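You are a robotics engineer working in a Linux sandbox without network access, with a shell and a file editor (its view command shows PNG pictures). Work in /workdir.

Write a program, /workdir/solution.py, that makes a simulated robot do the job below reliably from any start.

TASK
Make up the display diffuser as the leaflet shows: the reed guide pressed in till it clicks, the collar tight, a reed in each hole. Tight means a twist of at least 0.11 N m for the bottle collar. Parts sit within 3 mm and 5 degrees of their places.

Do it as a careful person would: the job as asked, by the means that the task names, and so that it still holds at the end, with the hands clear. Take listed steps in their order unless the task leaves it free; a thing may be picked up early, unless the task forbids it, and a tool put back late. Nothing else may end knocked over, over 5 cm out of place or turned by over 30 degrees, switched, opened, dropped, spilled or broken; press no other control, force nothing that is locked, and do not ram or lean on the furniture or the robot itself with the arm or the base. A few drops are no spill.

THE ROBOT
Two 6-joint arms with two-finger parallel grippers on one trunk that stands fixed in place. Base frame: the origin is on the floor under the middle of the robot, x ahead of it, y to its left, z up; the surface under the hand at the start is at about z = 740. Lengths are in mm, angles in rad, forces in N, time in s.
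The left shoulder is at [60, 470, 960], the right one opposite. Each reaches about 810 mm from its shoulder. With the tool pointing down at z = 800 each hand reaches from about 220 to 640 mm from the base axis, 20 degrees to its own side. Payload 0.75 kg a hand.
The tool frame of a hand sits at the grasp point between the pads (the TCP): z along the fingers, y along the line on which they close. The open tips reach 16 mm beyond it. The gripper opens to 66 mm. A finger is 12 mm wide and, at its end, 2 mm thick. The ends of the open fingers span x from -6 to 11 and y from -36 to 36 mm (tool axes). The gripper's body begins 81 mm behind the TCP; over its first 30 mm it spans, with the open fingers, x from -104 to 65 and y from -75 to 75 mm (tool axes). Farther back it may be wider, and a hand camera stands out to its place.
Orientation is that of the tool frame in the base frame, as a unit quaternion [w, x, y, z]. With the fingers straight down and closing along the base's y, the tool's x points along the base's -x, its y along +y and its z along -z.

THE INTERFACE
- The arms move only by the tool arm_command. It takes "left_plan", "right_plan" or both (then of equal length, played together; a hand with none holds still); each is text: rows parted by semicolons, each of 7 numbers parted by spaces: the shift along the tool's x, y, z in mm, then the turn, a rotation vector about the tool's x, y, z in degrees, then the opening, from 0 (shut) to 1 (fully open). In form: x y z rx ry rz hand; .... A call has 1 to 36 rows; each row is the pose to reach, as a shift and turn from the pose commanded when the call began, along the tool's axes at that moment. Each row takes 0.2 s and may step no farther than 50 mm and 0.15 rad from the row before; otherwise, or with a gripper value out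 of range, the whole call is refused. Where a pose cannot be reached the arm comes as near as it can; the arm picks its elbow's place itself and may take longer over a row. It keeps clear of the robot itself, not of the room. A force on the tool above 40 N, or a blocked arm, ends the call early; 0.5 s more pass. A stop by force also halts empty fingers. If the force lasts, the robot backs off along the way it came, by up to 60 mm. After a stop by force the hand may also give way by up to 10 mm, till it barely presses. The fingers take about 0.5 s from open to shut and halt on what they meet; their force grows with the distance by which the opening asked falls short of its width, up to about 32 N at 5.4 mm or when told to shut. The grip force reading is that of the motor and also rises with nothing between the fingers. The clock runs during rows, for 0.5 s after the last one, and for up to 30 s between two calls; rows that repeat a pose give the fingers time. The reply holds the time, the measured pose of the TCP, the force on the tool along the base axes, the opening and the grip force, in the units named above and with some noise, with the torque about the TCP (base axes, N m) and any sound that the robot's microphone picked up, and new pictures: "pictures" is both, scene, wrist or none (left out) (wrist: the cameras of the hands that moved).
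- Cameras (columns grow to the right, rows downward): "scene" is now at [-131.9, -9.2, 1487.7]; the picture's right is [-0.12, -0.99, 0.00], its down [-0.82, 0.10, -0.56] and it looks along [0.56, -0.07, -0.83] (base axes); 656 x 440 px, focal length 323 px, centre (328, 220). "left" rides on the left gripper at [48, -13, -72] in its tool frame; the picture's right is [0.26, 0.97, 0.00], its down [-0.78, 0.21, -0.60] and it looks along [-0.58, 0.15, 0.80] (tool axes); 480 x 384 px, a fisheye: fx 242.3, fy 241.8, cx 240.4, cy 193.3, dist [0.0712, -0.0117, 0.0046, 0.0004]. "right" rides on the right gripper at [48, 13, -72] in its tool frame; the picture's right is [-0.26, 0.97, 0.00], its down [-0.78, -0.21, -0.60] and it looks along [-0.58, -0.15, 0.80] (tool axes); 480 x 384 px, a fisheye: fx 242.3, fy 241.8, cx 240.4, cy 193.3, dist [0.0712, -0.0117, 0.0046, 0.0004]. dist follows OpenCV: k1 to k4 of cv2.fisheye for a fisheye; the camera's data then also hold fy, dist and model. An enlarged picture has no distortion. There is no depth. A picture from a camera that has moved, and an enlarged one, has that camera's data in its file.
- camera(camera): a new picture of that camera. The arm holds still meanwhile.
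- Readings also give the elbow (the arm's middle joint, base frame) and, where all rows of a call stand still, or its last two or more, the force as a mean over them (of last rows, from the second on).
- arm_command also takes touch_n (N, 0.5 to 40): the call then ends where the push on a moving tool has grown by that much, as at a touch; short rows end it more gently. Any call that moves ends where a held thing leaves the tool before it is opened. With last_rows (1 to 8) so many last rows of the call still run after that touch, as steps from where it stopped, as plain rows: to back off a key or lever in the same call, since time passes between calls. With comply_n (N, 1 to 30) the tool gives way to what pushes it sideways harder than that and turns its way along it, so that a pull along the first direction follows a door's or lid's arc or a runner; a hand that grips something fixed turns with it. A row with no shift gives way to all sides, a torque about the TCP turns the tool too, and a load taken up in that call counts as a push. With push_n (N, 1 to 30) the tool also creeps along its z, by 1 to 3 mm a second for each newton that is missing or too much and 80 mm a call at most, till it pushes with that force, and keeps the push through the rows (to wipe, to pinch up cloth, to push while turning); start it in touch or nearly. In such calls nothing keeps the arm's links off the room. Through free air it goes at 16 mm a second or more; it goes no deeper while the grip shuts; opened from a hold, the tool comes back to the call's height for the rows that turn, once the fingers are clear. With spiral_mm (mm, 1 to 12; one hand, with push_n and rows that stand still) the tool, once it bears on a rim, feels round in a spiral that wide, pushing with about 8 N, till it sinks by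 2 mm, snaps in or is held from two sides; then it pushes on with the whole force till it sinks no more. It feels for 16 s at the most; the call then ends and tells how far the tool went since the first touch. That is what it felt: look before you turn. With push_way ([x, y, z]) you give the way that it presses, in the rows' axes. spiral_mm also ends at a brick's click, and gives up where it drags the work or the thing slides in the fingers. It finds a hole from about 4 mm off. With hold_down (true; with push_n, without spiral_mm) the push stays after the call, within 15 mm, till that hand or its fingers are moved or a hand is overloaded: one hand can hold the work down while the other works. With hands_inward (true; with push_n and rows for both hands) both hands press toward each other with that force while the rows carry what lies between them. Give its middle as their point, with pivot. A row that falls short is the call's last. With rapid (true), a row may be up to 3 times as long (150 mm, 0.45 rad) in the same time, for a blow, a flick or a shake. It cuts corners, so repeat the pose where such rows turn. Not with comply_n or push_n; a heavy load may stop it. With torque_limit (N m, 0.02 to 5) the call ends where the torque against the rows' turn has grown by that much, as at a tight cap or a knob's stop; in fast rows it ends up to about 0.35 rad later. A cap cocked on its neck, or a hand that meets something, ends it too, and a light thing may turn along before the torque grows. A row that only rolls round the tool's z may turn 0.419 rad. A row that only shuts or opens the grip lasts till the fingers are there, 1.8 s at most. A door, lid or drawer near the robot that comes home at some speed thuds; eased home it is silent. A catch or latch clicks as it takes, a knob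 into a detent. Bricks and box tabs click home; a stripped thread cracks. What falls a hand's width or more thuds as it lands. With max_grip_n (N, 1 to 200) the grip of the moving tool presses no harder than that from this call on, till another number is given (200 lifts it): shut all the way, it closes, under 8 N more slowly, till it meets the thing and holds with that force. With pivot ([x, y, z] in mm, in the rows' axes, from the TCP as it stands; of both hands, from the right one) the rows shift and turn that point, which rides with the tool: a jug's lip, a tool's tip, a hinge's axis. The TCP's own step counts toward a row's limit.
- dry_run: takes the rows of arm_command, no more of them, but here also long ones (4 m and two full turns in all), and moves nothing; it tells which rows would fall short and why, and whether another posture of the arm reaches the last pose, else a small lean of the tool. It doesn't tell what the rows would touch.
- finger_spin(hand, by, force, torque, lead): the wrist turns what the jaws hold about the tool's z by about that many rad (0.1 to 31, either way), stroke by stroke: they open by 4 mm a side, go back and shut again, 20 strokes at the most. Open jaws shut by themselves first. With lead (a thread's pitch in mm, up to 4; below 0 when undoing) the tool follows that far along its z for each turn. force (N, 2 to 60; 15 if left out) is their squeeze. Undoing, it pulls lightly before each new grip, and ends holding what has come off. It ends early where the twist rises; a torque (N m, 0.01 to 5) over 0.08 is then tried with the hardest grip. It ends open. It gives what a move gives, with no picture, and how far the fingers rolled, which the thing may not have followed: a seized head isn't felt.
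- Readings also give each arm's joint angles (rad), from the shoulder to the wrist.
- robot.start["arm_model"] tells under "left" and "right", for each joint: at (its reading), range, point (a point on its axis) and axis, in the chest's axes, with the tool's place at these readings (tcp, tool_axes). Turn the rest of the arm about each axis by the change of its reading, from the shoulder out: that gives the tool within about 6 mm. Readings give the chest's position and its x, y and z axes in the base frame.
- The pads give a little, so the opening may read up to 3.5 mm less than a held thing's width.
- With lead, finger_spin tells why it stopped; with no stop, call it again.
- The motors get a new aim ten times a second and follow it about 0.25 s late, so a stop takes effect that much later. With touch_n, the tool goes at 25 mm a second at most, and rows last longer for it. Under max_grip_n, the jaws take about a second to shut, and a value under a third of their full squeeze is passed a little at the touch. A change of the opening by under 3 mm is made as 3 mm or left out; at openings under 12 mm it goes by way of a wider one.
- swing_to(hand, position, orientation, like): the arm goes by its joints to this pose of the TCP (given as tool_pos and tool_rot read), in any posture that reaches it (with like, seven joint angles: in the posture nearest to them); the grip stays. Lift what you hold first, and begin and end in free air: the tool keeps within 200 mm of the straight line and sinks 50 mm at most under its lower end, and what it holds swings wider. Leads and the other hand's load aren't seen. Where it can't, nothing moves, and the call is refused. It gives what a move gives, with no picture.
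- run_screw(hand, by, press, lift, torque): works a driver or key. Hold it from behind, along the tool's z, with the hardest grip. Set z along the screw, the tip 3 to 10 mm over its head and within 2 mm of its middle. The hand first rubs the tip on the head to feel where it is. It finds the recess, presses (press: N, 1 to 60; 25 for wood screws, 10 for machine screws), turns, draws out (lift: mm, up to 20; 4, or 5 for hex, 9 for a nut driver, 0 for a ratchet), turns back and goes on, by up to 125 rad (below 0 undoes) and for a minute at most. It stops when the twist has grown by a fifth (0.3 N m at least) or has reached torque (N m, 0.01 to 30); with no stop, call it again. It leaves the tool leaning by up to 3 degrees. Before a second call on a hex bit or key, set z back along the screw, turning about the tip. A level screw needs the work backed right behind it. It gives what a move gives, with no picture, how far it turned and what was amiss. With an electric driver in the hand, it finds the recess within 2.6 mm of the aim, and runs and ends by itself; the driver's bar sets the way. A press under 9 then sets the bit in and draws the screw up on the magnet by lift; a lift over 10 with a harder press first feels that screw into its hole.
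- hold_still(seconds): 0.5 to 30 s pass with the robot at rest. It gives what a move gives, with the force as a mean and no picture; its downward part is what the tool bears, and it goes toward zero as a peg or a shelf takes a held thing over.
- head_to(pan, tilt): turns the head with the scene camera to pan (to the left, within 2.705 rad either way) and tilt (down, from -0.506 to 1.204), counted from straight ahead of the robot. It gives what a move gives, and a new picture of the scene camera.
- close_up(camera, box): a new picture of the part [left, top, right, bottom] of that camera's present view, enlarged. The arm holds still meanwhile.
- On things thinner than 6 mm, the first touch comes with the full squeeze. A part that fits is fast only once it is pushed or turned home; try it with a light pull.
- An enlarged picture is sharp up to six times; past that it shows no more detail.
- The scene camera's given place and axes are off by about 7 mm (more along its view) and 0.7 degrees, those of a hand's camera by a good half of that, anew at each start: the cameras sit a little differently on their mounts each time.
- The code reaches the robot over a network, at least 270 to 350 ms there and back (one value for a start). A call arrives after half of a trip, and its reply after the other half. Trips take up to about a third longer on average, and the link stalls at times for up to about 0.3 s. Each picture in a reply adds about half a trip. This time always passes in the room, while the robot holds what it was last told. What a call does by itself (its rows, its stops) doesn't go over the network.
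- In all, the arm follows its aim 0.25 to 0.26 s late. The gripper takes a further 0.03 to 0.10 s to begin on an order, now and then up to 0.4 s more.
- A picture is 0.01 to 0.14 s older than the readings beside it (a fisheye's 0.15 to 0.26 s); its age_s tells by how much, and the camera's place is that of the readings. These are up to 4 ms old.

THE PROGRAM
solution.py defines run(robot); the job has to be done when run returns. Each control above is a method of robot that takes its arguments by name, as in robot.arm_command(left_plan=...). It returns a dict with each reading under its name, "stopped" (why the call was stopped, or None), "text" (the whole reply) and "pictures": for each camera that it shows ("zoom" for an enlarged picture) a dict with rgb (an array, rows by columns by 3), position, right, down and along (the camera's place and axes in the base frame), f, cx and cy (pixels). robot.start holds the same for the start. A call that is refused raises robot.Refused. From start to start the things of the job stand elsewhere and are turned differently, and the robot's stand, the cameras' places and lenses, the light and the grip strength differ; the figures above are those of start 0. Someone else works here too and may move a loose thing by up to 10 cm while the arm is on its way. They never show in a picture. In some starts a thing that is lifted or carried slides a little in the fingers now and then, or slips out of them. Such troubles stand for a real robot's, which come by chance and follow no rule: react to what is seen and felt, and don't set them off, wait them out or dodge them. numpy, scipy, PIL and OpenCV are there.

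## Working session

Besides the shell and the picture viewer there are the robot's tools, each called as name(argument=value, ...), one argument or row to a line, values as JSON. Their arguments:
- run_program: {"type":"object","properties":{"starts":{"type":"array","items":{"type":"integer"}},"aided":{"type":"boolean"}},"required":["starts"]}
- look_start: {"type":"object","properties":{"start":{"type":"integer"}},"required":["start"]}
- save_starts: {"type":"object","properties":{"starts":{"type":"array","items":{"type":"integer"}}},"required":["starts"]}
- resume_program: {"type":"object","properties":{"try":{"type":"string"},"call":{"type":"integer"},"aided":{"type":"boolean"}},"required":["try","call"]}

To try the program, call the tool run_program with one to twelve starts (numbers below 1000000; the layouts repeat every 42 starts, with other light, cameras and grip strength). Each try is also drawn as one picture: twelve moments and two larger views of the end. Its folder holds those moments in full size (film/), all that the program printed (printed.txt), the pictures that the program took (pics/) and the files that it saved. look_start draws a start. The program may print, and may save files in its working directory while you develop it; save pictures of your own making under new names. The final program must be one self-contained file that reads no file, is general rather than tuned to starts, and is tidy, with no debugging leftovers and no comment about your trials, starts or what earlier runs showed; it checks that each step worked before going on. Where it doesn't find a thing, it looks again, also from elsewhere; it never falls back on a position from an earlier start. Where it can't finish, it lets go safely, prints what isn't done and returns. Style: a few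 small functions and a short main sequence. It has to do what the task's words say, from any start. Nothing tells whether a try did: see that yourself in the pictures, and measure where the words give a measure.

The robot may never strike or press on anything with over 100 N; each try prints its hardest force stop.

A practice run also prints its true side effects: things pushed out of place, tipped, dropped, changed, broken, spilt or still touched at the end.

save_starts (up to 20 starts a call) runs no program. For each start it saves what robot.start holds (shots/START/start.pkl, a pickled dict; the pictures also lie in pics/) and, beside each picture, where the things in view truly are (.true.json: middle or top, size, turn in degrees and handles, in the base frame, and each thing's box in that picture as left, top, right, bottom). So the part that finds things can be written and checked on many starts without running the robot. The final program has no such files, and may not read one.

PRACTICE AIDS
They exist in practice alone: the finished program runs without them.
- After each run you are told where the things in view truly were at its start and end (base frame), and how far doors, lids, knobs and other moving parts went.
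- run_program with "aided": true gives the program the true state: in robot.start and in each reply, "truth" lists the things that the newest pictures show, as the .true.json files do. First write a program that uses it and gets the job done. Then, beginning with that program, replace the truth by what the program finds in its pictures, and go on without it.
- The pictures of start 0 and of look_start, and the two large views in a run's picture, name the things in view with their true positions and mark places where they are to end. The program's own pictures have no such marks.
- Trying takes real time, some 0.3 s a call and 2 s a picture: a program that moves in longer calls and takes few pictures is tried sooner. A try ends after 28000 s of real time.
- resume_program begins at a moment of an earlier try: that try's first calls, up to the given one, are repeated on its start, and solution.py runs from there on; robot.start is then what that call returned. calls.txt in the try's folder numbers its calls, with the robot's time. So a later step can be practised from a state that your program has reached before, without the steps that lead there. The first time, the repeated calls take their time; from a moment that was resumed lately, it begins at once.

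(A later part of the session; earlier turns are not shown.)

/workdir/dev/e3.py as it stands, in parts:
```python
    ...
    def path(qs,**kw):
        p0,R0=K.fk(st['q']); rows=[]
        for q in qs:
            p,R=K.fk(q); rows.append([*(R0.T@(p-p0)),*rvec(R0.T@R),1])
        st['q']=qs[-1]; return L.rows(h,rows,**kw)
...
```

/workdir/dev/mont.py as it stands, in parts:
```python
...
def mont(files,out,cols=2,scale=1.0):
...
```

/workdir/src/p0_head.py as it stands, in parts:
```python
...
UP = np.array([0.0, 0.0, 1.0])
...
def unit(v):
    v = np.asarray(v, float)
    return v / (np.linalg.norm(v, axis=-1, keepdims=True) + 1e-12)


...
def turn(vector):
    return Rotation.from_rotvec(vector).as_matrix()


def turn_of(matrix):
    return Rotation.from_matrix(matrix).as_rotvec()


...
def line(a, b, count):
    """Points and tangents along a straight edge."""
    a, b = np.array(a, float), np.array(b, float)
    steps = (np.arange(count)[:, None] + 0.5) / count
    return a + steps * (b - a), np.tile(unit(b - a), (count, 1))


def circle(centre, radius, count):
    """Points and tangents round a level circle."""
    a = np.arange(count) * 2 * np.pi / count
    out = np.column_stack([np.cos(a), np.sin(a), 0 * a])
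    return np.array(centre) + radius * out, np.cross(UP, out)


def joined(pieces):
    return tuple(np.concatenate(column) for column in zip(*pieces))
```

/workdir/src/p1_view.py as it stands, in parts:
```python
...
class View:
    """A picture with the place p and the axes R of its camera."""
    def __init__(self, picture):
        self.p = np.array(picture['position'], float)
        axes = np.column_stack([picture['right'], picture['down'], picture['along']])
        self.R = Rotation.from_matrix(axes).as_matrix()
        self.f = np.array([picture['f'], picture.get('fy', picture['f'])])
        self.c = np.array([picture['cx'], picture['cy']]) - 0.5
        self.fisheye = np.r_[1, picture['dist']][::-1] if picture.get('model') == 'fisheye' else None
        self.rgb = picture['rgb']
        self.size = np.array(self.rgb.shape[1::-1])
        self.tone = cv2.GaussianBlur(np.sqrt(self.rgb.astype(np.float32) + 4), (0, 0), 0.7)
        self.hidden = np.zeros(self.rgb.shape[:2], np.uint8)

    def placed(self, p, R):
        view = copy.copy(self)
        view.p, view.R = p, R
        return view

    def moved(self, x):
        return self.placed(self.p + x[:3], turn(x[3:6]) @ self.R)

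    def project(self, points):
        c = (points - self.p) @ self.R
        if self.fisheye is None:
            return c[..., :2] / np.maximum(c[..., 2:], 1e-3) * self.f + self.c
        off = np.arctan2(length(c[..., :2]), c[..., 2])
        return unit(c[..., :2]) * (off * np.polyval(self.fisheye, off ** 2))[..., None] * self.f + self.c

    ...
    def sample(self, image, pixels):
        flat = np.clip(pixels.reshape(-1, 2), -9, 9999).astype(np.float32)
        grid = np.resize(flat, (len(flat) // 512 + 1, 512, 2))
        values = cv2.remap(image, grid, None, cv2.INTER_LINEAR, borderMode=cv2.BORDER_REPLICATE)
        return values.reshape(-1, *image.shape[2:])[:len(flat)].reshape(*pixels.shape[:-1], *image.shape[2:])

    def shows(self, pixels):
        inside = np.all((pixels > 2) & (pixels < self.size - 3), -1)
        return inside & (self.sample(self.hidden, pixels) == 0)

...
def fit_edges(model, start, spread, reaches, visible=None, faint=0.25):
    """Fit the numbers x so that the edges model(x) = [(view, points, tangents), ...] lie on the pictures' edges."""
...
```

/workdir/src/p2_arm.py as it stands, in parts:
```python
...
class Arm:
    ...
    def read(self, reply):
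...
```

```bash
cd /workdir; cat dev/vis.py; cat dev/e4.py; cat dev/mont.py
```

```text
import numpy as np, cv2, pickle
from scipy.spatial.transform import Rotation as Rot
from scipy import ndimage as ndi
from PIL import Image
np.set_printoptions(precision=2, suppress=True, linewidth=200)
def rot(v): return Rot.from_rotvec(v).as_matrix()
def rvec(R): return Rot.from_matrix(R).as_rotvec()
class Cam:
    def __init__(s,pic):
        s.p=np.array(pic['position'],float); s.R=Rot.from_matrix(np.array([pic['right'],pic['down'],pic['along']]).T).as_matrix()
        s.f=np.array([pic['f'],pic.get('fy',pic['f'])]); s.c=np.array([pic['cx'],pic['cy']])-0.5; s.k=pic.get('dist') if pic.get('model')=='fisheye' else None
        s.rgb=pic['rgb']; s.img=cv2.GaussianBlur(np.sqrt(s.rgb.astype(np.float32)+4),(0,0),0.7)
    def moved(s,x):
        import copy; o=copy.copy(s); o.p=s.p+x[:3]; o.R=rot(x[3:6])@s.R; return o
    def proj(s,P):
        c=(P-s.p)@s.R
        if s.k is None: return c[...,:2]/np.maximum(c[...,2:],1e-3)*s.f+s.c
        r=np.hypot(c[...,0],c[...,1])+1e-9; t=np.arctan2(r,c[...,2]); t2=t*t; k=s.k
        return c[...,:2]*(t*(1+t2*(k[0]+t2*(k[1]+t2*(k[2]+t2*k[3]))))/r)[...,None]*s.f+s.c
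    def ray(s,uv):
        m=(np.asarray(uv,float)-s.c)/s.f
        if s.k is None: d=np.concatenate([m,np.ones_like(m[...,:1])],-1)
        else:
            r=np.linalg.norm(m,axis=-1)+1e-9; t=r.copy(); k=s.k
            for _ in range(8): t2=t*t; t=r/(1+t2*(k[0]+t2*(k[1]+t2*(k[2]+t2*k[3]))))
            d=np.concatenate([m*(np.sin(t)/r)[...,None],np.cos(t)[...,None]],-1)
        d=d@s.R.T; return d/np.linalg.norm(d,axis=-1,keepdims=True)
    def onz(s,uv,z):
        d=s.ray(uv); return s.p+d*((z-s.p[2])/d[...,2])[...,None]
    def at(s,uv,img=None):
        img=s.img if img is None else img
        sh=uv.shape[:-1]; m=uv.reshape(-1,2).astype(np.float32)
        out=np.stack([ndi.map_coordinates(img[...,i],[m[:,1],m[:,0]],order=1,mode='nearest') for i in range(3)],-1)
        return out.reshape(*sh,3)
    def inside(s,uv,m=2):
        H,W=s.rgb.shape[:2]; return (uv[...,0]>m)&(uv[...,1]>m)&(uv[...,0]<W-1-m)&(uv[...,1]<H-1-m)
def seg(a,b,n):
    a=np.array(a,float);b=np.array(b,float); t=(np.arange(n)+.5)/n
    return a+t[:,None]*(b-a),np.tile((b-a)/np.linalg.norm(b-a),(n,1))
def rect(c,hx,hy,z,nx,ny):
    q=[(c[0]+i*hx,c[1]+j*hy,z) for i,j in((-1,-1),(1,-1),(1,1),(-1,1))]
    return cat([seg(q[i],q[(i+1)%4],(nx,ny)[i%2]) for i in range(4)])
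def circle(c,r,n=36,ax=(0,0,1)):
    ax=np.array(ax,float);ax/=np.linalg.norm(ax);u=np.cross(ax,[0.3,0.9,0.1]);u/=np.linalg.norm(u);v=np.cross(ax,u)
    a=np.arange(n)*2*np.pi/n;C,S=np.cos(a)[:,None],np.sin(a)[:,None]
    return np.array(c)+r*(C*u+S*v),-S*u+C*v
def cat(L): return np.vstack([l[0] for l in L]),np.vstack([l[1] for l in L])
def normals(cam,P,T):
    uv=cam.proj(P); t=cam.proj(P+0.1*T)-uv; t/=np.linalg.norm(t,axis=1)[:,None]+1e-12
    return uv,np.stack([-t[:,1],t[:,0]],1)
def edges(cam,uv,n,r):
    s=np.arange(-r-1,r+1.01,0.5); t=np.stack([n[:,1],-n[:,0]],1)
    pr=sum(cam.at(uv[:,None]+s[None,:,None]*n[:,None]+k*t[:,None]) for k in(-1,0,1))/3
    g=np.linalg.norm(pr[:,2:]-pr[:,:-2],axis=2); s=s[1:-1]
    peak=(g[:,1:-1]>=g[:,2:])&(g[:,1:-1]>=g[:,:-2])
    sc=np.minimum(g[:,1:-1],1.0+0.1*g[:,1:-1])*peak*np.exp(-0.5*(s[1:-1]/r)**2)
    i=sc.argmax(1)+1; k=np.arange(len(i)); a,b,c=g[k,i-1],g[k,i],g[k,i+1]
    off=s[i]+0.25*(a-c)/np.minimum(a-2*b+c,-1e-6)
    return off,np.where((sc.max(1)>0)&cam.inside(uv),b,0)
def fit(model,x0,scale,radii=(8,5,3,2),prior=None,gmin=0.25):
    """model(x)-> list of (cam,P,T)"""
    x=np.array(x0,float); scale=np.array(scale,float)
    for r in radii:
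        obs=[]
        for cam,P,T in model(x):
            uv,n=normals(cam,P,T); off,g=edges(cam,uv,n,r); obs.append((uv+off[:,None]*n,n,g>gmin))
        def res(x): return np.concatenate([np.sum((cam.proj(P)-e)*n,1)[ok] for (cam,P,T),(e,n,ok) in zip(model(x),obs)])
        for it in range(4):
            e=res(x); Jm=np.stack([(res(x+1e-3*d)-e)/1e-3 for d in np.diag(scale)],1)
            w=1/(1+(e/(r/ (3 if it<2 else 5)))**2)**2
            H=Jm.T@(w[:,None]*Jm)*4+np.eye(len(x)); 
            x=x-scale*np.linalg.solve(H,4*Jm.T@(w*e)+(x-x0)/scale)
    e=res(x); good=np.abs(e)<1
    return x,good.sum(),np.sqrt(np.mean(e[good]**2)),np.sqrt(np.diag(np.linalg.inv(H)))*scale
def draw(cam,P,out=None,z=2,col=(0,255,0),im=None):
    if im is None: im=cv2.resize(cam.rgb,None,fx=z,fy=z,interpolation=cv2.INTER_CUBIC)
    for u in cam.proj(P):
        if np.abs(u).max()<5000: cv2.circle(im,tuple(np.int32(((u+.5)*z-.5)*16)),14,col,-1,cv2.LINE_AA,4)
    if out: Image.fromarray(im).save(out)
    return im
def loadlog(n): return pickle.load(open(f'/workdir/runs/{n}/log.pkl','rb'))
def board_model(B,eye):
    Pc=np.array(B[:2])+[10,20]
    L=[rect(B,90,305,749,24,80)]; sg=[-np.ones(208)]
    q=np.array([(Pc[0]+i*45,Pc[1]+j*60,773) for i,j in((-1,-1),(1,-1),(1,1),(-1,1))])
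    for i in range(4):
        a,b=q[i],q[(i+1)%4]; out=np.cross(b-a,[0,0,1]); dz=np.array([0,0,24. if out@(eye-a)>0 else 0])
        L.append(seg(a-dz,b-dz,24)); sg.append(np.ones(24))
    return (*cat(L),np.concatenate(sg))
def warm(rgb):
    a=cv2.GaussianBlur(rgb.astype(np.float32),(0,0),1.0); return (a[...,0]-a[...,2])/(a[...,0]+a[...,2]+40)
def coarse(cam,B,span=30,rolls=(-6,-3,0,3,6),d=3):
    P,T,sg=board_model(B,cam.p); W=warm(cam.rgb); W[cam.rgb.max(2)<45]=np.nan
    W=np.pad(W,200,constant_values=np.nan); best=None
    f=cam.f[0]; st=2.0/f
    g=np.arange(-span,span+1,2)/f
    for ro in rolls:
      for a in g:
        Rs=Rot.from_rotvec(np.stack([np.full_like(g,a),g,np.full_like(g,np.radians(ro))],1)@cam.R.T).as_matrix()
        inw=np.cross([0,0,1],T)*sg[:,None]
        Q=np.einsum('kji,nj->kni',Rs,P-cam.p)+cam.p; Q2=np.einsum('kji,nj->kni',Rs,P+inw-cam.p)+cam.p
        u=cam.proj(Q); n=cam.proj(Q2)-u; n/=np.linalg.norm(n,axis=-1,keepdims=True)+1e-9
        def at(u):
            u=np.clip(np.round(u).astype(int)+200,0,np.array(W.shape[::-1])-1); return W[u[...,1],u[...,0]]
        sc=np.nansum(np.clip(at(u+d*n)-at(u-d*n),-0.15,0.15),1); k=sc.argmax()
        if best is None or sc[k]>best[0]: best=(sc[k],rvec(Rs[k]))
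    return best
def locate(cam,B):
    sc,rv=coarse(cam,B); Pc=np.array(B[:2])+[10,20]
    P,T,_=board_model(B,cam.p+0); P,T=cat([(P,T),circle([*Pc,773],28.8,48)])
    x=np.r_[0,0,0,rv]
    for radii in ((5,4),(3,2,2)):
        c=cam.moved(x); u=c.proj(P); ok=c.inside(u)&(c.at(u,ndi.minimum_filter(cam.rgb.max(2),7)[...,None].repeat(3,2))[:,0]>40)
        x,n,e,sd=fit(lambda y:[(cam.moved(y),P[ok],T[ok])],x,[8,8,8,.05,.05,.05],radii=radii)
    return x,n,e,sd,P[ok]
def run(robot):
    robot=Recorder(robot); rng=np.random.default_rng(0)
    np.set_printoptions(precision=1)
    try:
        a=Arm(robot,'right')
        def ori(az,pitch): return turn(UP*az)@turn([0,np.pi-pitch,0])
        for p0,R0 in (([390,-60,900],ori(0.9,0.0)),([400,0,1030],ori(0.95,1.57))):
            a.swing(a.joints(np.array(p0),R0,np.zeros(6))); print('q',a.q)
            for mode in range(4):
                res=[]
                for k in range(6):
                    tgt=np.array(p0)+rng.normal(0,6,3); goal=a.joints(tgt,R0); es=[]
                    for it in range(6):
                        err=goal-a.q
                        if mode==0: a.command([goal+a.lead(goal,a.q)])
                        if mode==1: a.command([goal+a.lead(goal,a.q)]*4+[goal+a.droop]); 
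                        if mode==2:
                            l=a.lead(goal,a.q); a.command([goal+a.droop+(l-a.droop)*(1 if it==0 else 0.5)])
                        if mode==3: a.command([goal+a.droop+np.clip(3*err,-a.PLAY,a.PLAY)])
                        es.append(length(a.pose()[0]-tgt))
                        robot.mark('step',mode=mode,goal=goal,q=a.q,aim=a.aim,droop=a.droop)
                    a.command([a.q+a.droop]); es.append(length(a.pose()[0]-tgt))
                    a.read(robot.hold_still(seconds=2)); es.append(length(a.pose()[0]-tgt))
                    res.append(es)
                print('mode',mode); print(np.array(res))
            q=a.q.copy(); 
            for k in range(5):
                a.command([a.aim]); print('zero',(a.q-q)*1000)
    finally: robot.save()
import sys,numpy as np
from PIL import Image, ImageDraw
def mont(files,out,cols=2,scale=1.0):
    ims=[Image.open(f).convert('RGB') if isinstance(f,str) else Image.fromarray(f) for f in files]
    if scale!=1: ims=[i.resize((int(i.width*scale),int(i.height*scale)),Image.LANCZOS) for i in ims]
    w=max(i.width for i in ims);h=max(i.height for i in ims)
    rows=(len(ims)+cols-1)//cols
    M=Image.new('RGB',(w*cols,h*rows))
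    for k,i in enumerate(ims):
        M.paste(i,((k%cols)*w,(k//cols)*h))
        ImageDraw.Draw(M).text(((k%cols)*w+3,(k//cols)*h+3),files[k].split('/')[-1] if isinstance(files[k],str) else str(k),fill=(0,255,255))
    M.save(out)
if __name__=='__main__':
    mont(sys.argv[3:],'/tmp/m.png',int(sys.argv[1]),float(sys.argv[2]))
```

View /workdir/start0/pics/000_scene.png

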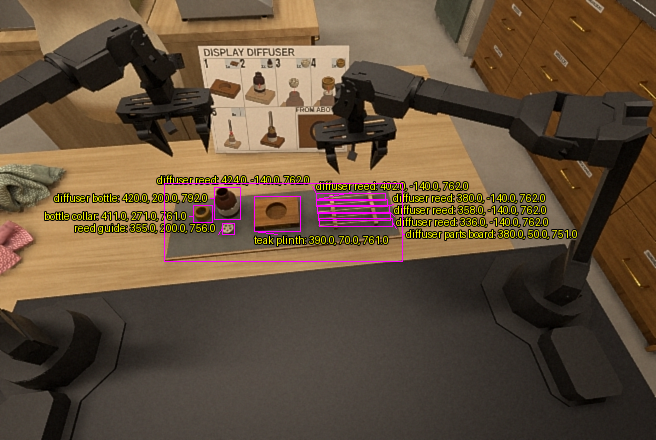

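```bash
cd /workdir; ls runs/004_start0/pics | head -100; cat runs/004_start0/calls.txt | head -80; cat shots/0/pics/000_scene.true.json | head -60
```

```text
000_left.json
000_left.png
000_right.json
000_right.png
000_scene.json
000_scene.png
005_left.json
005_left.png
008_left.json
008_left.png
012_left.json
012_left.png
015_left.json
015_left.png
019_left.json
019_left.png
023_left.json
023_left.png
026_left.json
026_left.png
030_left.json
030_left.png
033_left.json
033_left.png
037_left.json
037_left.png
041_left.json
041_left.png
045_left.json
045_left.png
048_left.json
048_left.png
052_left.json
052_left.png
056_left.json
056_left.png
059_left.json
059_left.png
063_left.json
063_left.png
066_left.json
066_left.png
070_left.json
070_left.png
074_left.json
074_left.png
078_left.json
078_left.png
082_left.json
082_left.png
085_left.json
085_left.png
089_left.json
089_left.png
093_left.json
093_left.png
097_left.json
097_left.png
100_left.json
100_left.png
104_left.json
104_left.png
105_zoom.json
105_zoom.png
107_left.json
107_left.png
108_zoom.json
108_zoom.png
111_left.json
111_left.png
112_zoom.json
112_zoom.png
114_left.json
114_left.png
115_zoom.json
115_zoom.png
122_right.json
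122_right.png
125_right.json
125_right.png
129_right.json
129_right.png
132_right.json
132_right.png
135_right.json
135_right.png
139_right.json
139_right.png
142_right.json
142_right.png
145_right.json
145_right.png
149_right.json
149_right.png
152_right.json
152_right.png
156_right.json
156_right.png
159_right.json
159_right.png
1 2.7 s arm_command
2 4.4 s arm_command
3 5.8 s hold_still
4 6.2 s camera
5 7.6 s arm_command
6 9.1 s hold_still
7 9.4 s camera
8 10.9 s arm_command
9 12.2 s hold_still
10 12.6 s camera
11 14.1 s arm_command
12 15.5 s hold_still
13 16.0 s camera
14 17.5 s arm_command
15 18.9 s hold_still
16 19.3 s camera
17 20.8 s arm_command
18 22.2 s hold_still
19 22.6 s camera
20 24.3 s arm_command
21 25.7 s hold_still
22 26.1 s camera
23 27.7 s arm_command
24 29.2 s hold_still
25 29.5 s camera
26 31.0 s arm_command
27 32.4 s hold_still
28 32.8 s camera
29 34.1 s arm_command
30 35.5 s hold_still
31 36.0 s camera
32 38.6 s arm_command
33 40.0 s hold_still
34 40.4 s camera
35 42.7 s arm_command
36 44.0 s hold_still
37 44.5 s camera
38 46.9 s arm_command
39 48.3 s hold_still
40 48.6 s camera
41 51.3 s arm_command
42 52.7 s hold_still
43 53.1 s camera
44 55.3 s arm_command
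45 56.7 s hold_still
46 57.1 s camera
47 59.5 s arm_command
48 60.8 s hold_still
49 61.2 s camera
50 63.0 s arm_command
51 64.3 s hold_still
52 64.7 s camera
53 66.4 s arm_command
54 67.9 s hold_still
55 68.3 s camera
56 70.3 s arm_command
57 71.7 s hold_still
58 72.0 s camera
59 73.9 s arm_command
60 75.3 s hold_still
61 75.7 s camera
62 79.1 s arm_command
63 80.5 s hold_still
64 81.0 s camera
65 83.2 s arm_command
66 84.6 s hold_still
67 85.0 s camera
68 86.2 s arm_command
69 87.7 s hold_still
70 88.2 s camera
71 89.7 s arm_command
72 91.1 s hold_still
73 91.5 s camera
74 96.0 s arm_command
75 97.4 s hold_still
76 97.9 s camera
77 100.2 s arm_command
78 101.7 s hold_still
79 102.1 s camera
80 103.8 s arm_command
{"time_s": 0.0, "things": [{"name": "diffuser bottle", "centre": [420.0, 200.0, 792.0], "size": [56.0, 56.0, 86.0], "yaw": -90.0, "tilt": 0, "foot_top_z": [749.0, 835.0], "box": [214, 187, 240, 219]}, {"name": "diffuser reed", "centre": [336.0, -140.0, 762.0], "size": [3.0, 3.0, 200.0], "yaw": -180.0, "tilt": 90, "foot_top_z": [760.0, 763.0], "box": [319, 218, 392, 226]}, {"name": "diffuser reed", "centre": [358.0, -140.0, 762.0], "size": [3.0, 3.0, 200.0], "yaw": -180.0, "tilt": 90, "foot_top_z": [760.0, 763.0], "box": [318, 212, 390, 220]}, {"name": "diffuser reed", "centre": [380.0, -140.0, 762.0], "size": [3.0, 3.0, 200.0], "yaw": -180.0, "tilt": 90, "foot_top_z": [760.0, 763.0], "box": [317, 205, 389, 213]}, {"name": "diffuser reed", "centre": [402.0, -140.0, 762.0], "size": [3.0, 3.0, 200.0], "yaw": -180.0, "tilt": 90, "foot_top_z": [760.0, 763.0], "box": [316, 199, 387, 206]}, {"name": "diffuser reed", "centre": [424.0, -140.0, 762.0], "size": [3.0, 3.0, 200.0], "yaw": -180.0, "tilt": 90, "foot_top_z": [760.0, 763.0], "box": [316, 193, 385, 200]}, {"name":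 "reed guide", "centre": [355.0, 200.0, 756.0], "size": [30.0, 29.0, 15.0], "yaw": -56.0, "tilt": 0, "foot_top_z": [749.0, 764.0], "box": [222, 223, 234, 234]}, {"name": "bottle collar", "centre": [411.0, 271.0, 761.0], "size": [42.0, 42.0, 24.0], "yaw": 16.0, "tilt": 0, "foot_top_z": [749.0, 773.0], "box": [193, 205, 212, 222]}, {"name": "diffuser parts board", "centre": [380.0, 50.0, 751.0], "size": [620.0, 190.0, 23.0], "yaw": -90.0, "tilt": 0, "foot_top_z": [740.0, 763.0], "box": [164, 183, 402, 261]}, {"name": "teak plinth", "centre": [390.0, 70.0, 761.0], "size": [120.0, 90.0, 24.0], "yaw": -90.0, "tilt": 0, "foot_top_z": [749.0, 773.0], "box": [254, 196, 300, 231]}]}
```

```bash
cd /workdir/runs/004_start0/pics; ls *zoom.png; python3 ../../../dev/mont.py 4 0.8 005_left.png 023_left.png 048_left.png 074_left.png 105_zoom.png 108_zoom.png 112_zoom.png 115_zoom.png; cat ../../../dev/e2.py; cat ../../../dev/a3.py ../../../dev/a4.py
```

```text
105_zoom.png
108_zoom.png
112_zoom.png
115_zoom.png
213_zoom.png
217_zoom.png
220_zoom.png
223_zoom.png
228_zoom.png
229_zoom.png
230_zoom.png
231_zoom.png
232_zoom.png
def run(robot):
    L=Log(robot)
    T={o['name']:np.array(o['centre']) for o in robot.start['truth']}
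    P=T['teak plinth']
    try:
        for h,o,sg in (('left','right',1),('right','left',-1)):
            L.goto(o,[300,-sg*400,1050],DOWN)
            for (dx,dy,z,yaw,pit) in [(0,0,1000,0,0),(0,0,930,0,0),(60,0,930,0,0),(0,0,930,0,0),(0,60,930,0,0),(0,0,930,0,0),(0,-60,930,0,0),(0,0,930,0,0),(0,0,880,0,0),(0,0,930,0,0),
                                      (0,0,930,-45,0),(0,0,930,-90,0),(0,0,930,-45,0),(0,0,930,0,0),(0,0,930,45,0),(0,0,930,0,0),(0,0,930,0,20),(0,0,930,0,0),(-40,0,930,0,-25),(0,0,930,0,0),
                                      (0,0,930,90,0),(0,0,930,140,0),(0,20,900,140,30),(0,30,900,140,45),(-100,0,950,0,0),(100,100,950,0,0),(50,-150,950,0,0)]:
                L.goto(h,P*[1,1,0]+[dx,sg*dy,z],ori(sg*yaw,pit),step=40)
                L('hold_still',seconds=0.5)
                L('camera',camera=h)
            L.goto(h,P*[1,1,0]+[0,0,950],DOWN)
            for g in (1,0.5,0.1,0):
                L.shift(h,[0,0,0],grip=g,hold=3)
                L('camera',camera=h)
                L('close_up',camera=h,box=[120,60,360,300])
            L.shift(h,[0,0,0],grip=1,hold=3)
        L.goto('right',[300,-400,1050],DOWN)
        r=L('camera',camera='scene'); pic=r['pictures']['scene']
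        for n,rad in (('teak plinth',80),('diffuser bottle',60),('reed guide',40),('bottle collar',40),('diffuser reed',120)):
            L('close_up',camera='scene',box=box_for(pic,T[n],rad))
    finally: L.save()
from vis import *
from kin import *
from mont import mont
out={}
for run,B in (('004_start0',np.array([380,50.])),('004_start11',np.array([330,-50.]))):
    log=loadlog(run); ims=[]
    for n,kw,r in log:
        if n=='camera' and kw['camera']!='scene':
            h=kw['camera']; cam=Cam(r['pictures'][h]); x,n,e,sd,P=locate(cam,B); c=cam.moved(x)
            p,R=pose(r,h); pt=c.p+rot(x[3:])@(p-cam.p)
            q=np.array(r[h+'_joint angles'])[J]
            print(run[4:],h[0],'q',q,'dTCP',pt-p,'rot',np.degrees(x[3:]),'tool',np.degrees(R.T@x[3:]),n,'%.2f'%e)
            out.setdefault((run,h),[]).append((q,p,R,cam.p,cam.R,c.p,c.R,n,e,r[h+'_contact_force']))
            ims.append(draw(c,P,z=1))
pickle.dump(out,open('/tmp/pnp.pkl','wb'))
mont(ims[::7],'/tmp/m.png',3)
from vis import *
from kin import *
from scipy.optimize import least_squares
D=pickle.load(open('/tmp/pnp.pkl','rb'))
def grav(K,q):
    p,R,Jm=K.fk(q,True)
    # unit load at a point 80 mm behind tcp
    c=p-80*R[:,2]; Jc=Jm[:3]+np.cross(Jm[3:].T,c-p).T
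    return -Jc[2]/300
for (run,h),rows in D.items():
    K=Kin(loadlog(run)[0][2]['arm_model'][h])
    rows=[r for r in rows if r[7]>190]
    pre=[]
    for q,p,R,cp,cR,tp,tR,n,e,F in rows:
        q=K.ik(p,R,q); pre.append((q,R.T@(cp-p),R.T@cR,tp,tR,grav(K,q),cR))
    cp0=np.mean([a[1] for a in pre],0); cR0=Rot.from_matrix([a[2] for a in pre]).mean().as_matrix()
    pre=[(K.ik(rows[i][1],a[6]@cR0.T,a[0]),)+a[1:] for i,a in enumerate(pre)]
    for mode in range(3):
        def res(x,raw=False):
            o=[]
            for q,_,_,tp,tR,g,_ in pre:
                p,R=K.fk(q+x[:6]*.03+(x[12:18]*.01*g if mode>0 else 0))
                if mode>1: p=p+x[18:21]*3; 
                cp=p+R@(cp0+x[6:9]*4); cR=R@rot(x[9:12]*.007)@cR0
                dr=rvec(cR@tR.T); 
                look=tR[:,2]*0+np.array([0,0,-250.])
                o.append(np.r_[cp-tp+np.cross(dr,look),np.degrees(dr)*4])
            o=np.array(o)
            return o if raw else np.r_[o.ravel()/0.3,x]
        s=least_squares(res,np.zeros(21),loss='soft_l1'); x=s.x; o=res(x,True)
        print(run,h,len(pre),mode,'dq',np.degrees(x[:6]*.03),'cam',x[6:9]*4,np.degrees(x[9:12]*.007),'c',np.degrees(x[12:18]*.01),x[18:]*3,'rms',o[:,:3].std(0),o[:,3:].std(0)/4)
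    print(cp0)
```

View /tmp/m.png

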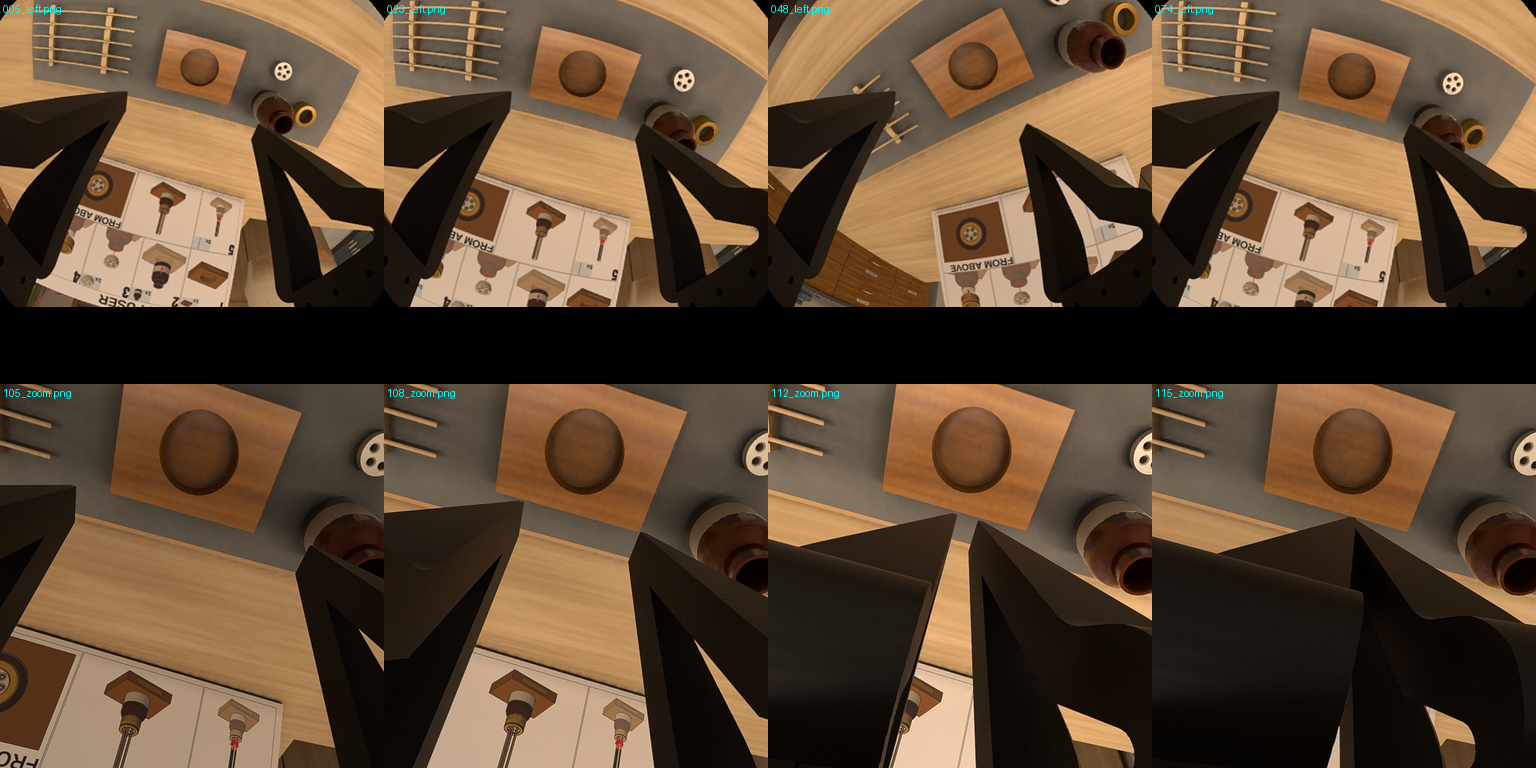

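```bash
cd /workdir; cat > src/p3_board.py <<'EOF'

# ---------------------------------------------------------------- the board

TABLE, FELT, PLINTH_TOP = 740.0, 749.0, 773.0
FELT_HALF, PLINTH_HALF, PLINTH_AT = np.array([90.2, 305.5]), np.array([45.0, 60.0]), np.array([10.0, 20.0])
RECESS_RADIUS, RECESS_FLOOR = 28.8, 761.0


class Board:
    """The parts board with the plinth on it: the yardstick for every camera and arm."""

    def __init__(self, centre, yaw):
        self.centre, self.R = np.r_[centre, 0], turn(yaw * UP)
        self.seat = self.at(*PLINTH_AT, RECESS_FLOOR)

    def at(self, x, y, z):
        return self.centre + self.R @ [x, y, z]

    def corners(self, middle, half, z):
        return [self.at(*(middle + half * signs), z) for signs in ((-1, -1), (1, -1), (1, 1), (-1, 1))]

    def outline(self, eye):
        """The edges between felt and wood, each with the wood on its left."""
        felt, top = self.corners(0, FELT_HALF, FELT), self.corners(PLINTH_AT, PLINTH_HALF, PLINTH_TOP)
        pieces = [line(felt[i], felt[i - 1], (80, 24)[i % 2]) for i in range(4)]
        for a, b in zip(np.roll(top, 1, 0), top):
            drop = (PLINTH_TOP - FELT) * UP * (np.cross(b - a, UP) @ (eye - a) > 0)
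            pieces.append(line(a - drop, b - drop, 24))
        return joined(pieces)

    def rough_turn(self, view, span):
        """The turn of the camera, up to span either way, that puts wood and felt on their sides of the outline."""
        points, tangents = self.outline(view.p)
        warm = np.pad(np.where(view.hidden, np.nan, view.warmth()), 1, constant_values=np.nan)
        sweep = np.arange(-span, span, 2.5 / view.f[0])
        turns = np.stack(np.meshgrid(sweep, sweep, np.arange(-span, span + 0.01, span / 2)), -1).reshape(-1, 3) @ view.R.T
        on, beside = (view.project((p - view.p) @ turn(turns) + view.p) for p in (points, points + np.cross(UP, tangents)))
        wood, felt = (np.clip(np.rint(on + k * unit(beside - on)).astype(int) + 1, 0, view.size + 1) for k in (3, -3))
        step = warm[wood[..., 1], wood[..., 0]] - warm[felt[..., 1], felt[..., 0]]
        return turns[np.nansum(np.clip(step, -0.15, 0.15), 1).argmax()]

    def place_camera(self, views, span=0.0, reaches=(5, 4, 3, 2, 2)):
        """The shift and turn that put the camera of these views where it sees the board as they do."""
        edges = joined([self.outline(views[0].p), circle(self.at(*PLINTH_AT, PLINTH_TOP), RECESS_RADIUS, 48)])
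        start = np.r_[0, 0, 0, self.rough_turn(views[0], span) if span else np.zeros(3)]
        return fit_edges(lambda x: [(view.moved(x), *edges) for view in views], start, [10] * 3 + [0.05] * 3, reaches)


def find_board(view):
    """Match the board's pattern of felt and wood to a map of the table top."""
    cell = 4.0
    x, y = np.meshgrid(np.arange(50, 850, cell), np.arange(-750, 750, cell), indexing='ij')
    pixels = view.project(np.stack([x, y, 0 * x + FELT], -1))
    warm, seen = view.sample(view.warmth(), pixels), view.shows(pixels)
    warm = np.clip(warm - np.percentile(warm[seen], 60) + 0.08, -0.08, 0.08) * seen
    near = np.stack(np.meshgrid(np.arange(-50, 51), np.arange(-90, 91), indexing='ij'), -1) * cell
    best = []
    for yaw in np.radians(np.arange(-20, 21, 2)):
        local = near @ turn(yaw * UP)[:2, :2]
        past = np.max(np.abs(local) - FELT_HALF, -1)
        pattern = np.sign(past) * (np.abs(past) < 16) + 0.3 * np.all(np.abs(local - PLINTH_AT) < PLINTH_HALF, -1)
        match = cv2.filter2D(warm.astype(np.float32), -1, pattern, borderType=cv2.BORDER_CONSTANT)
        best.append((match.max(), x.flat[match.argmax()], y.flat[match.argmax()], yaw))
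    _, *centre, yaw = max(best)
    return Board(centre, yaw)
EOF
python3 - <<'EOF'
import re
s=open('/workdir/src/p1_view.py').read()
s=s.replace("""        self.hidden = np.zeros(self.rgb.shape[:2], np.uint8)
""","""        self.hidden = np.zeros(self.rgb.shape[:2], np.uint8)

    def without_robot(self):
        \"\"\"Leave out what is as dark as the robot.\"\"\"
        bright = cv2.blur(self.rgb.max(2), (3, 3))
        self.hidden = cv2.dilate(np.uint8(bright < 0.24 * np.percentile(bright, 90)), np.ones((5, 5)))
        return self

    def warmth(self):
        red, _, blue = cv2.split(cv2.GaussianBlur(self.rgb.astype(np.float32), (0, 0), 1))
        return (red - blue) / (red + blue + 40)
""")
open('/workdir/src/p1_view.py','w').write(s)
EOF
cat > dev/lib.py <<'EOF'
import glob,pickle,json,time,sys,os
sys.path.insert(0,'/workdir/dev')
for _f in sorted(glob.glob('/workdir/src/p*.py')): exec(compile(open(_f).read(),_f,'exec'))
from PIL import Image
from mont import mont
np.set_printoptions(precision=2, suppress=True, linewidth=200)
def loadlog(n): return pickle.load(open(f'/workdir/runs/{n}/log.pkl','rb'))
def shot(n): return pickle.load(open(f'/workdir/shots/{n}/start.pkl','rb'))
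def truth(n):
    T={}
    for f in glob.glob(f'/workdir/shots/{n}/pics/*.true.json'):
        for o in json.load(open(f))['things']: T[o['name']]=o
    return T
def draw(view,P,z=2,col=(0,255,0),im=None,r=14):
    if im is None: im=cv2.resize(view.rgb,None,fx=z,fy=z,interpolation=cv2.INTER_CUBIC)
    for u in view.project(np.asarray(P,float).reshape(-1,3)):
        if np.abs(u).max()<5000: cv2.circle(im,tuple(np.int32(((u+.5)*z-.5)*16)),r,col,-1,cv2.LINE_AA,4)
    return im
EOF
cat > dev/t1.py <<'EOF'
from lib import *
ims=[]
for n in range(20):
    t=time.time(); s=shot(n); T=truth(n); v=View(s['pictures']['scene']).without_robot(); b=find_board(v); t1=time.time()-t
    f=b.place_camera([v],0.02); c=v.moved(f.x)
    print(n,b.centre[:2]-T['diffuser parts board']['centre'][:2],np.degrees(turn_of(b.R)[2]),f.x[:3],np.degrees(f.x[3:]),'%.2f'%f.support,f.count,'%.2f %.2f'%(t1,time.time()-t))
    im=draw(c,b.outline(c.p)[0],1); im[v.hidden>0,2]=160; ims.append(im)
mont(ims[:6],'/tmp/m.png',3,0.9)
EOF
cd dev; python3 t1.py
```

```text
0 [6. 0.] 0.0 [40.09  3.44 20.88] [-0.37  2.65  0.39] 0.88 327 0.14 0.17
1 [ -8. -10.] 0.0 [14.1  -7.73 24.15] [0.09 1.43 0.25] 0.89 320 0.13 0.15
2 [-14. -18.] 0.0 [15.46 -4.58 14.83] [-0.05  0.97  0.6 ] 0.95 318 0.13 0.15
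3 [ 4. 12.] 0.0 [32.05 11.12 14.31] [-0.6   2.17 -0.2 ] 0.91 314 0.13 0.15
4 [ -6. -14.] 0.0 [ 15.59 -10.5   21.72] [0.65 1.34 0.01] 0.90 314 0.12 0.14
5 [-6.  8.] 0.0 [31.75  7.64  7.94] [-0.41  1.82 -0.08] 0.90 312 0.13 0.14
6 [4. 2.] 0.0 [-10.46   5.5    5.44] [-0.54 -0.33  0.52] 0.99 324 0.13 0.14
7 [ -4. -14.] 0.0 [ 24.59 -10.23  24.37] [ 0.68  2.02 -0.06] 0.96 318 0.12 0.14
8 [ 4. 12.] 0.0 [32.63  0.8   9.08] [-0.23  1.93  0.11] 0.98 322 0.12 0.14
9 [-6.  4.] 0.0 [18.97  3.29 15.36] [-0.37  1.46  0.32] 0.91 314 0.13 0.14
10 [ 0. 14.] 0.0 [30.55 11.22  9.14] [-0.76  1.83  0.01] 0.88 318 0.13 0.15
11 [-20.   0.] 0.0 [-24.71   0.12   0.13] [ 0.08 -1.53 -0.3 ] 0.98 328 0.13 0.14
12 [  8. -10.] 0.0 [32.61 -9.18 13.23] [0.54 1.94 0.13] 0.90 315 0.12 0.14
13 [-4.  6.] 0.0 [25.01 11.36 21.29] [-0.57  1.86 -0.44] 0.92 322 0.13 0.15
14 [-10.   4.] 0.0 [12.91  0.36 11.66] [-0.07  0.94  0.12] 0.95 295 0.13 0.14
15 [ 4. 14.] 0.0 [33.35 10.02 16.72] [-0.39  2.22 -0.28] 0.83 330 0.13 0.15
16 [-10.   4.] 0.0 [20.89 -2.89 19.63] [-0.08  1.6   0.42] 0.96 305 0.12 0.14
17 [-18. -14.] 0.0 [19.74 -7.97 14.83] [0.31 1.47 0.55] 0.87 283 0.13 0.15
18 [ 0. 10.] 0.0 [1.43 7.09 3.38] [-0.56  0.28 -0.05] 0.98 319 0.12 0.14
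19 [ 2. -4.] 0.0 [23.07 -1.08 27.5 ] [ 0.33  1.87 -0.43] 0.98 307 0.13 0.15
```

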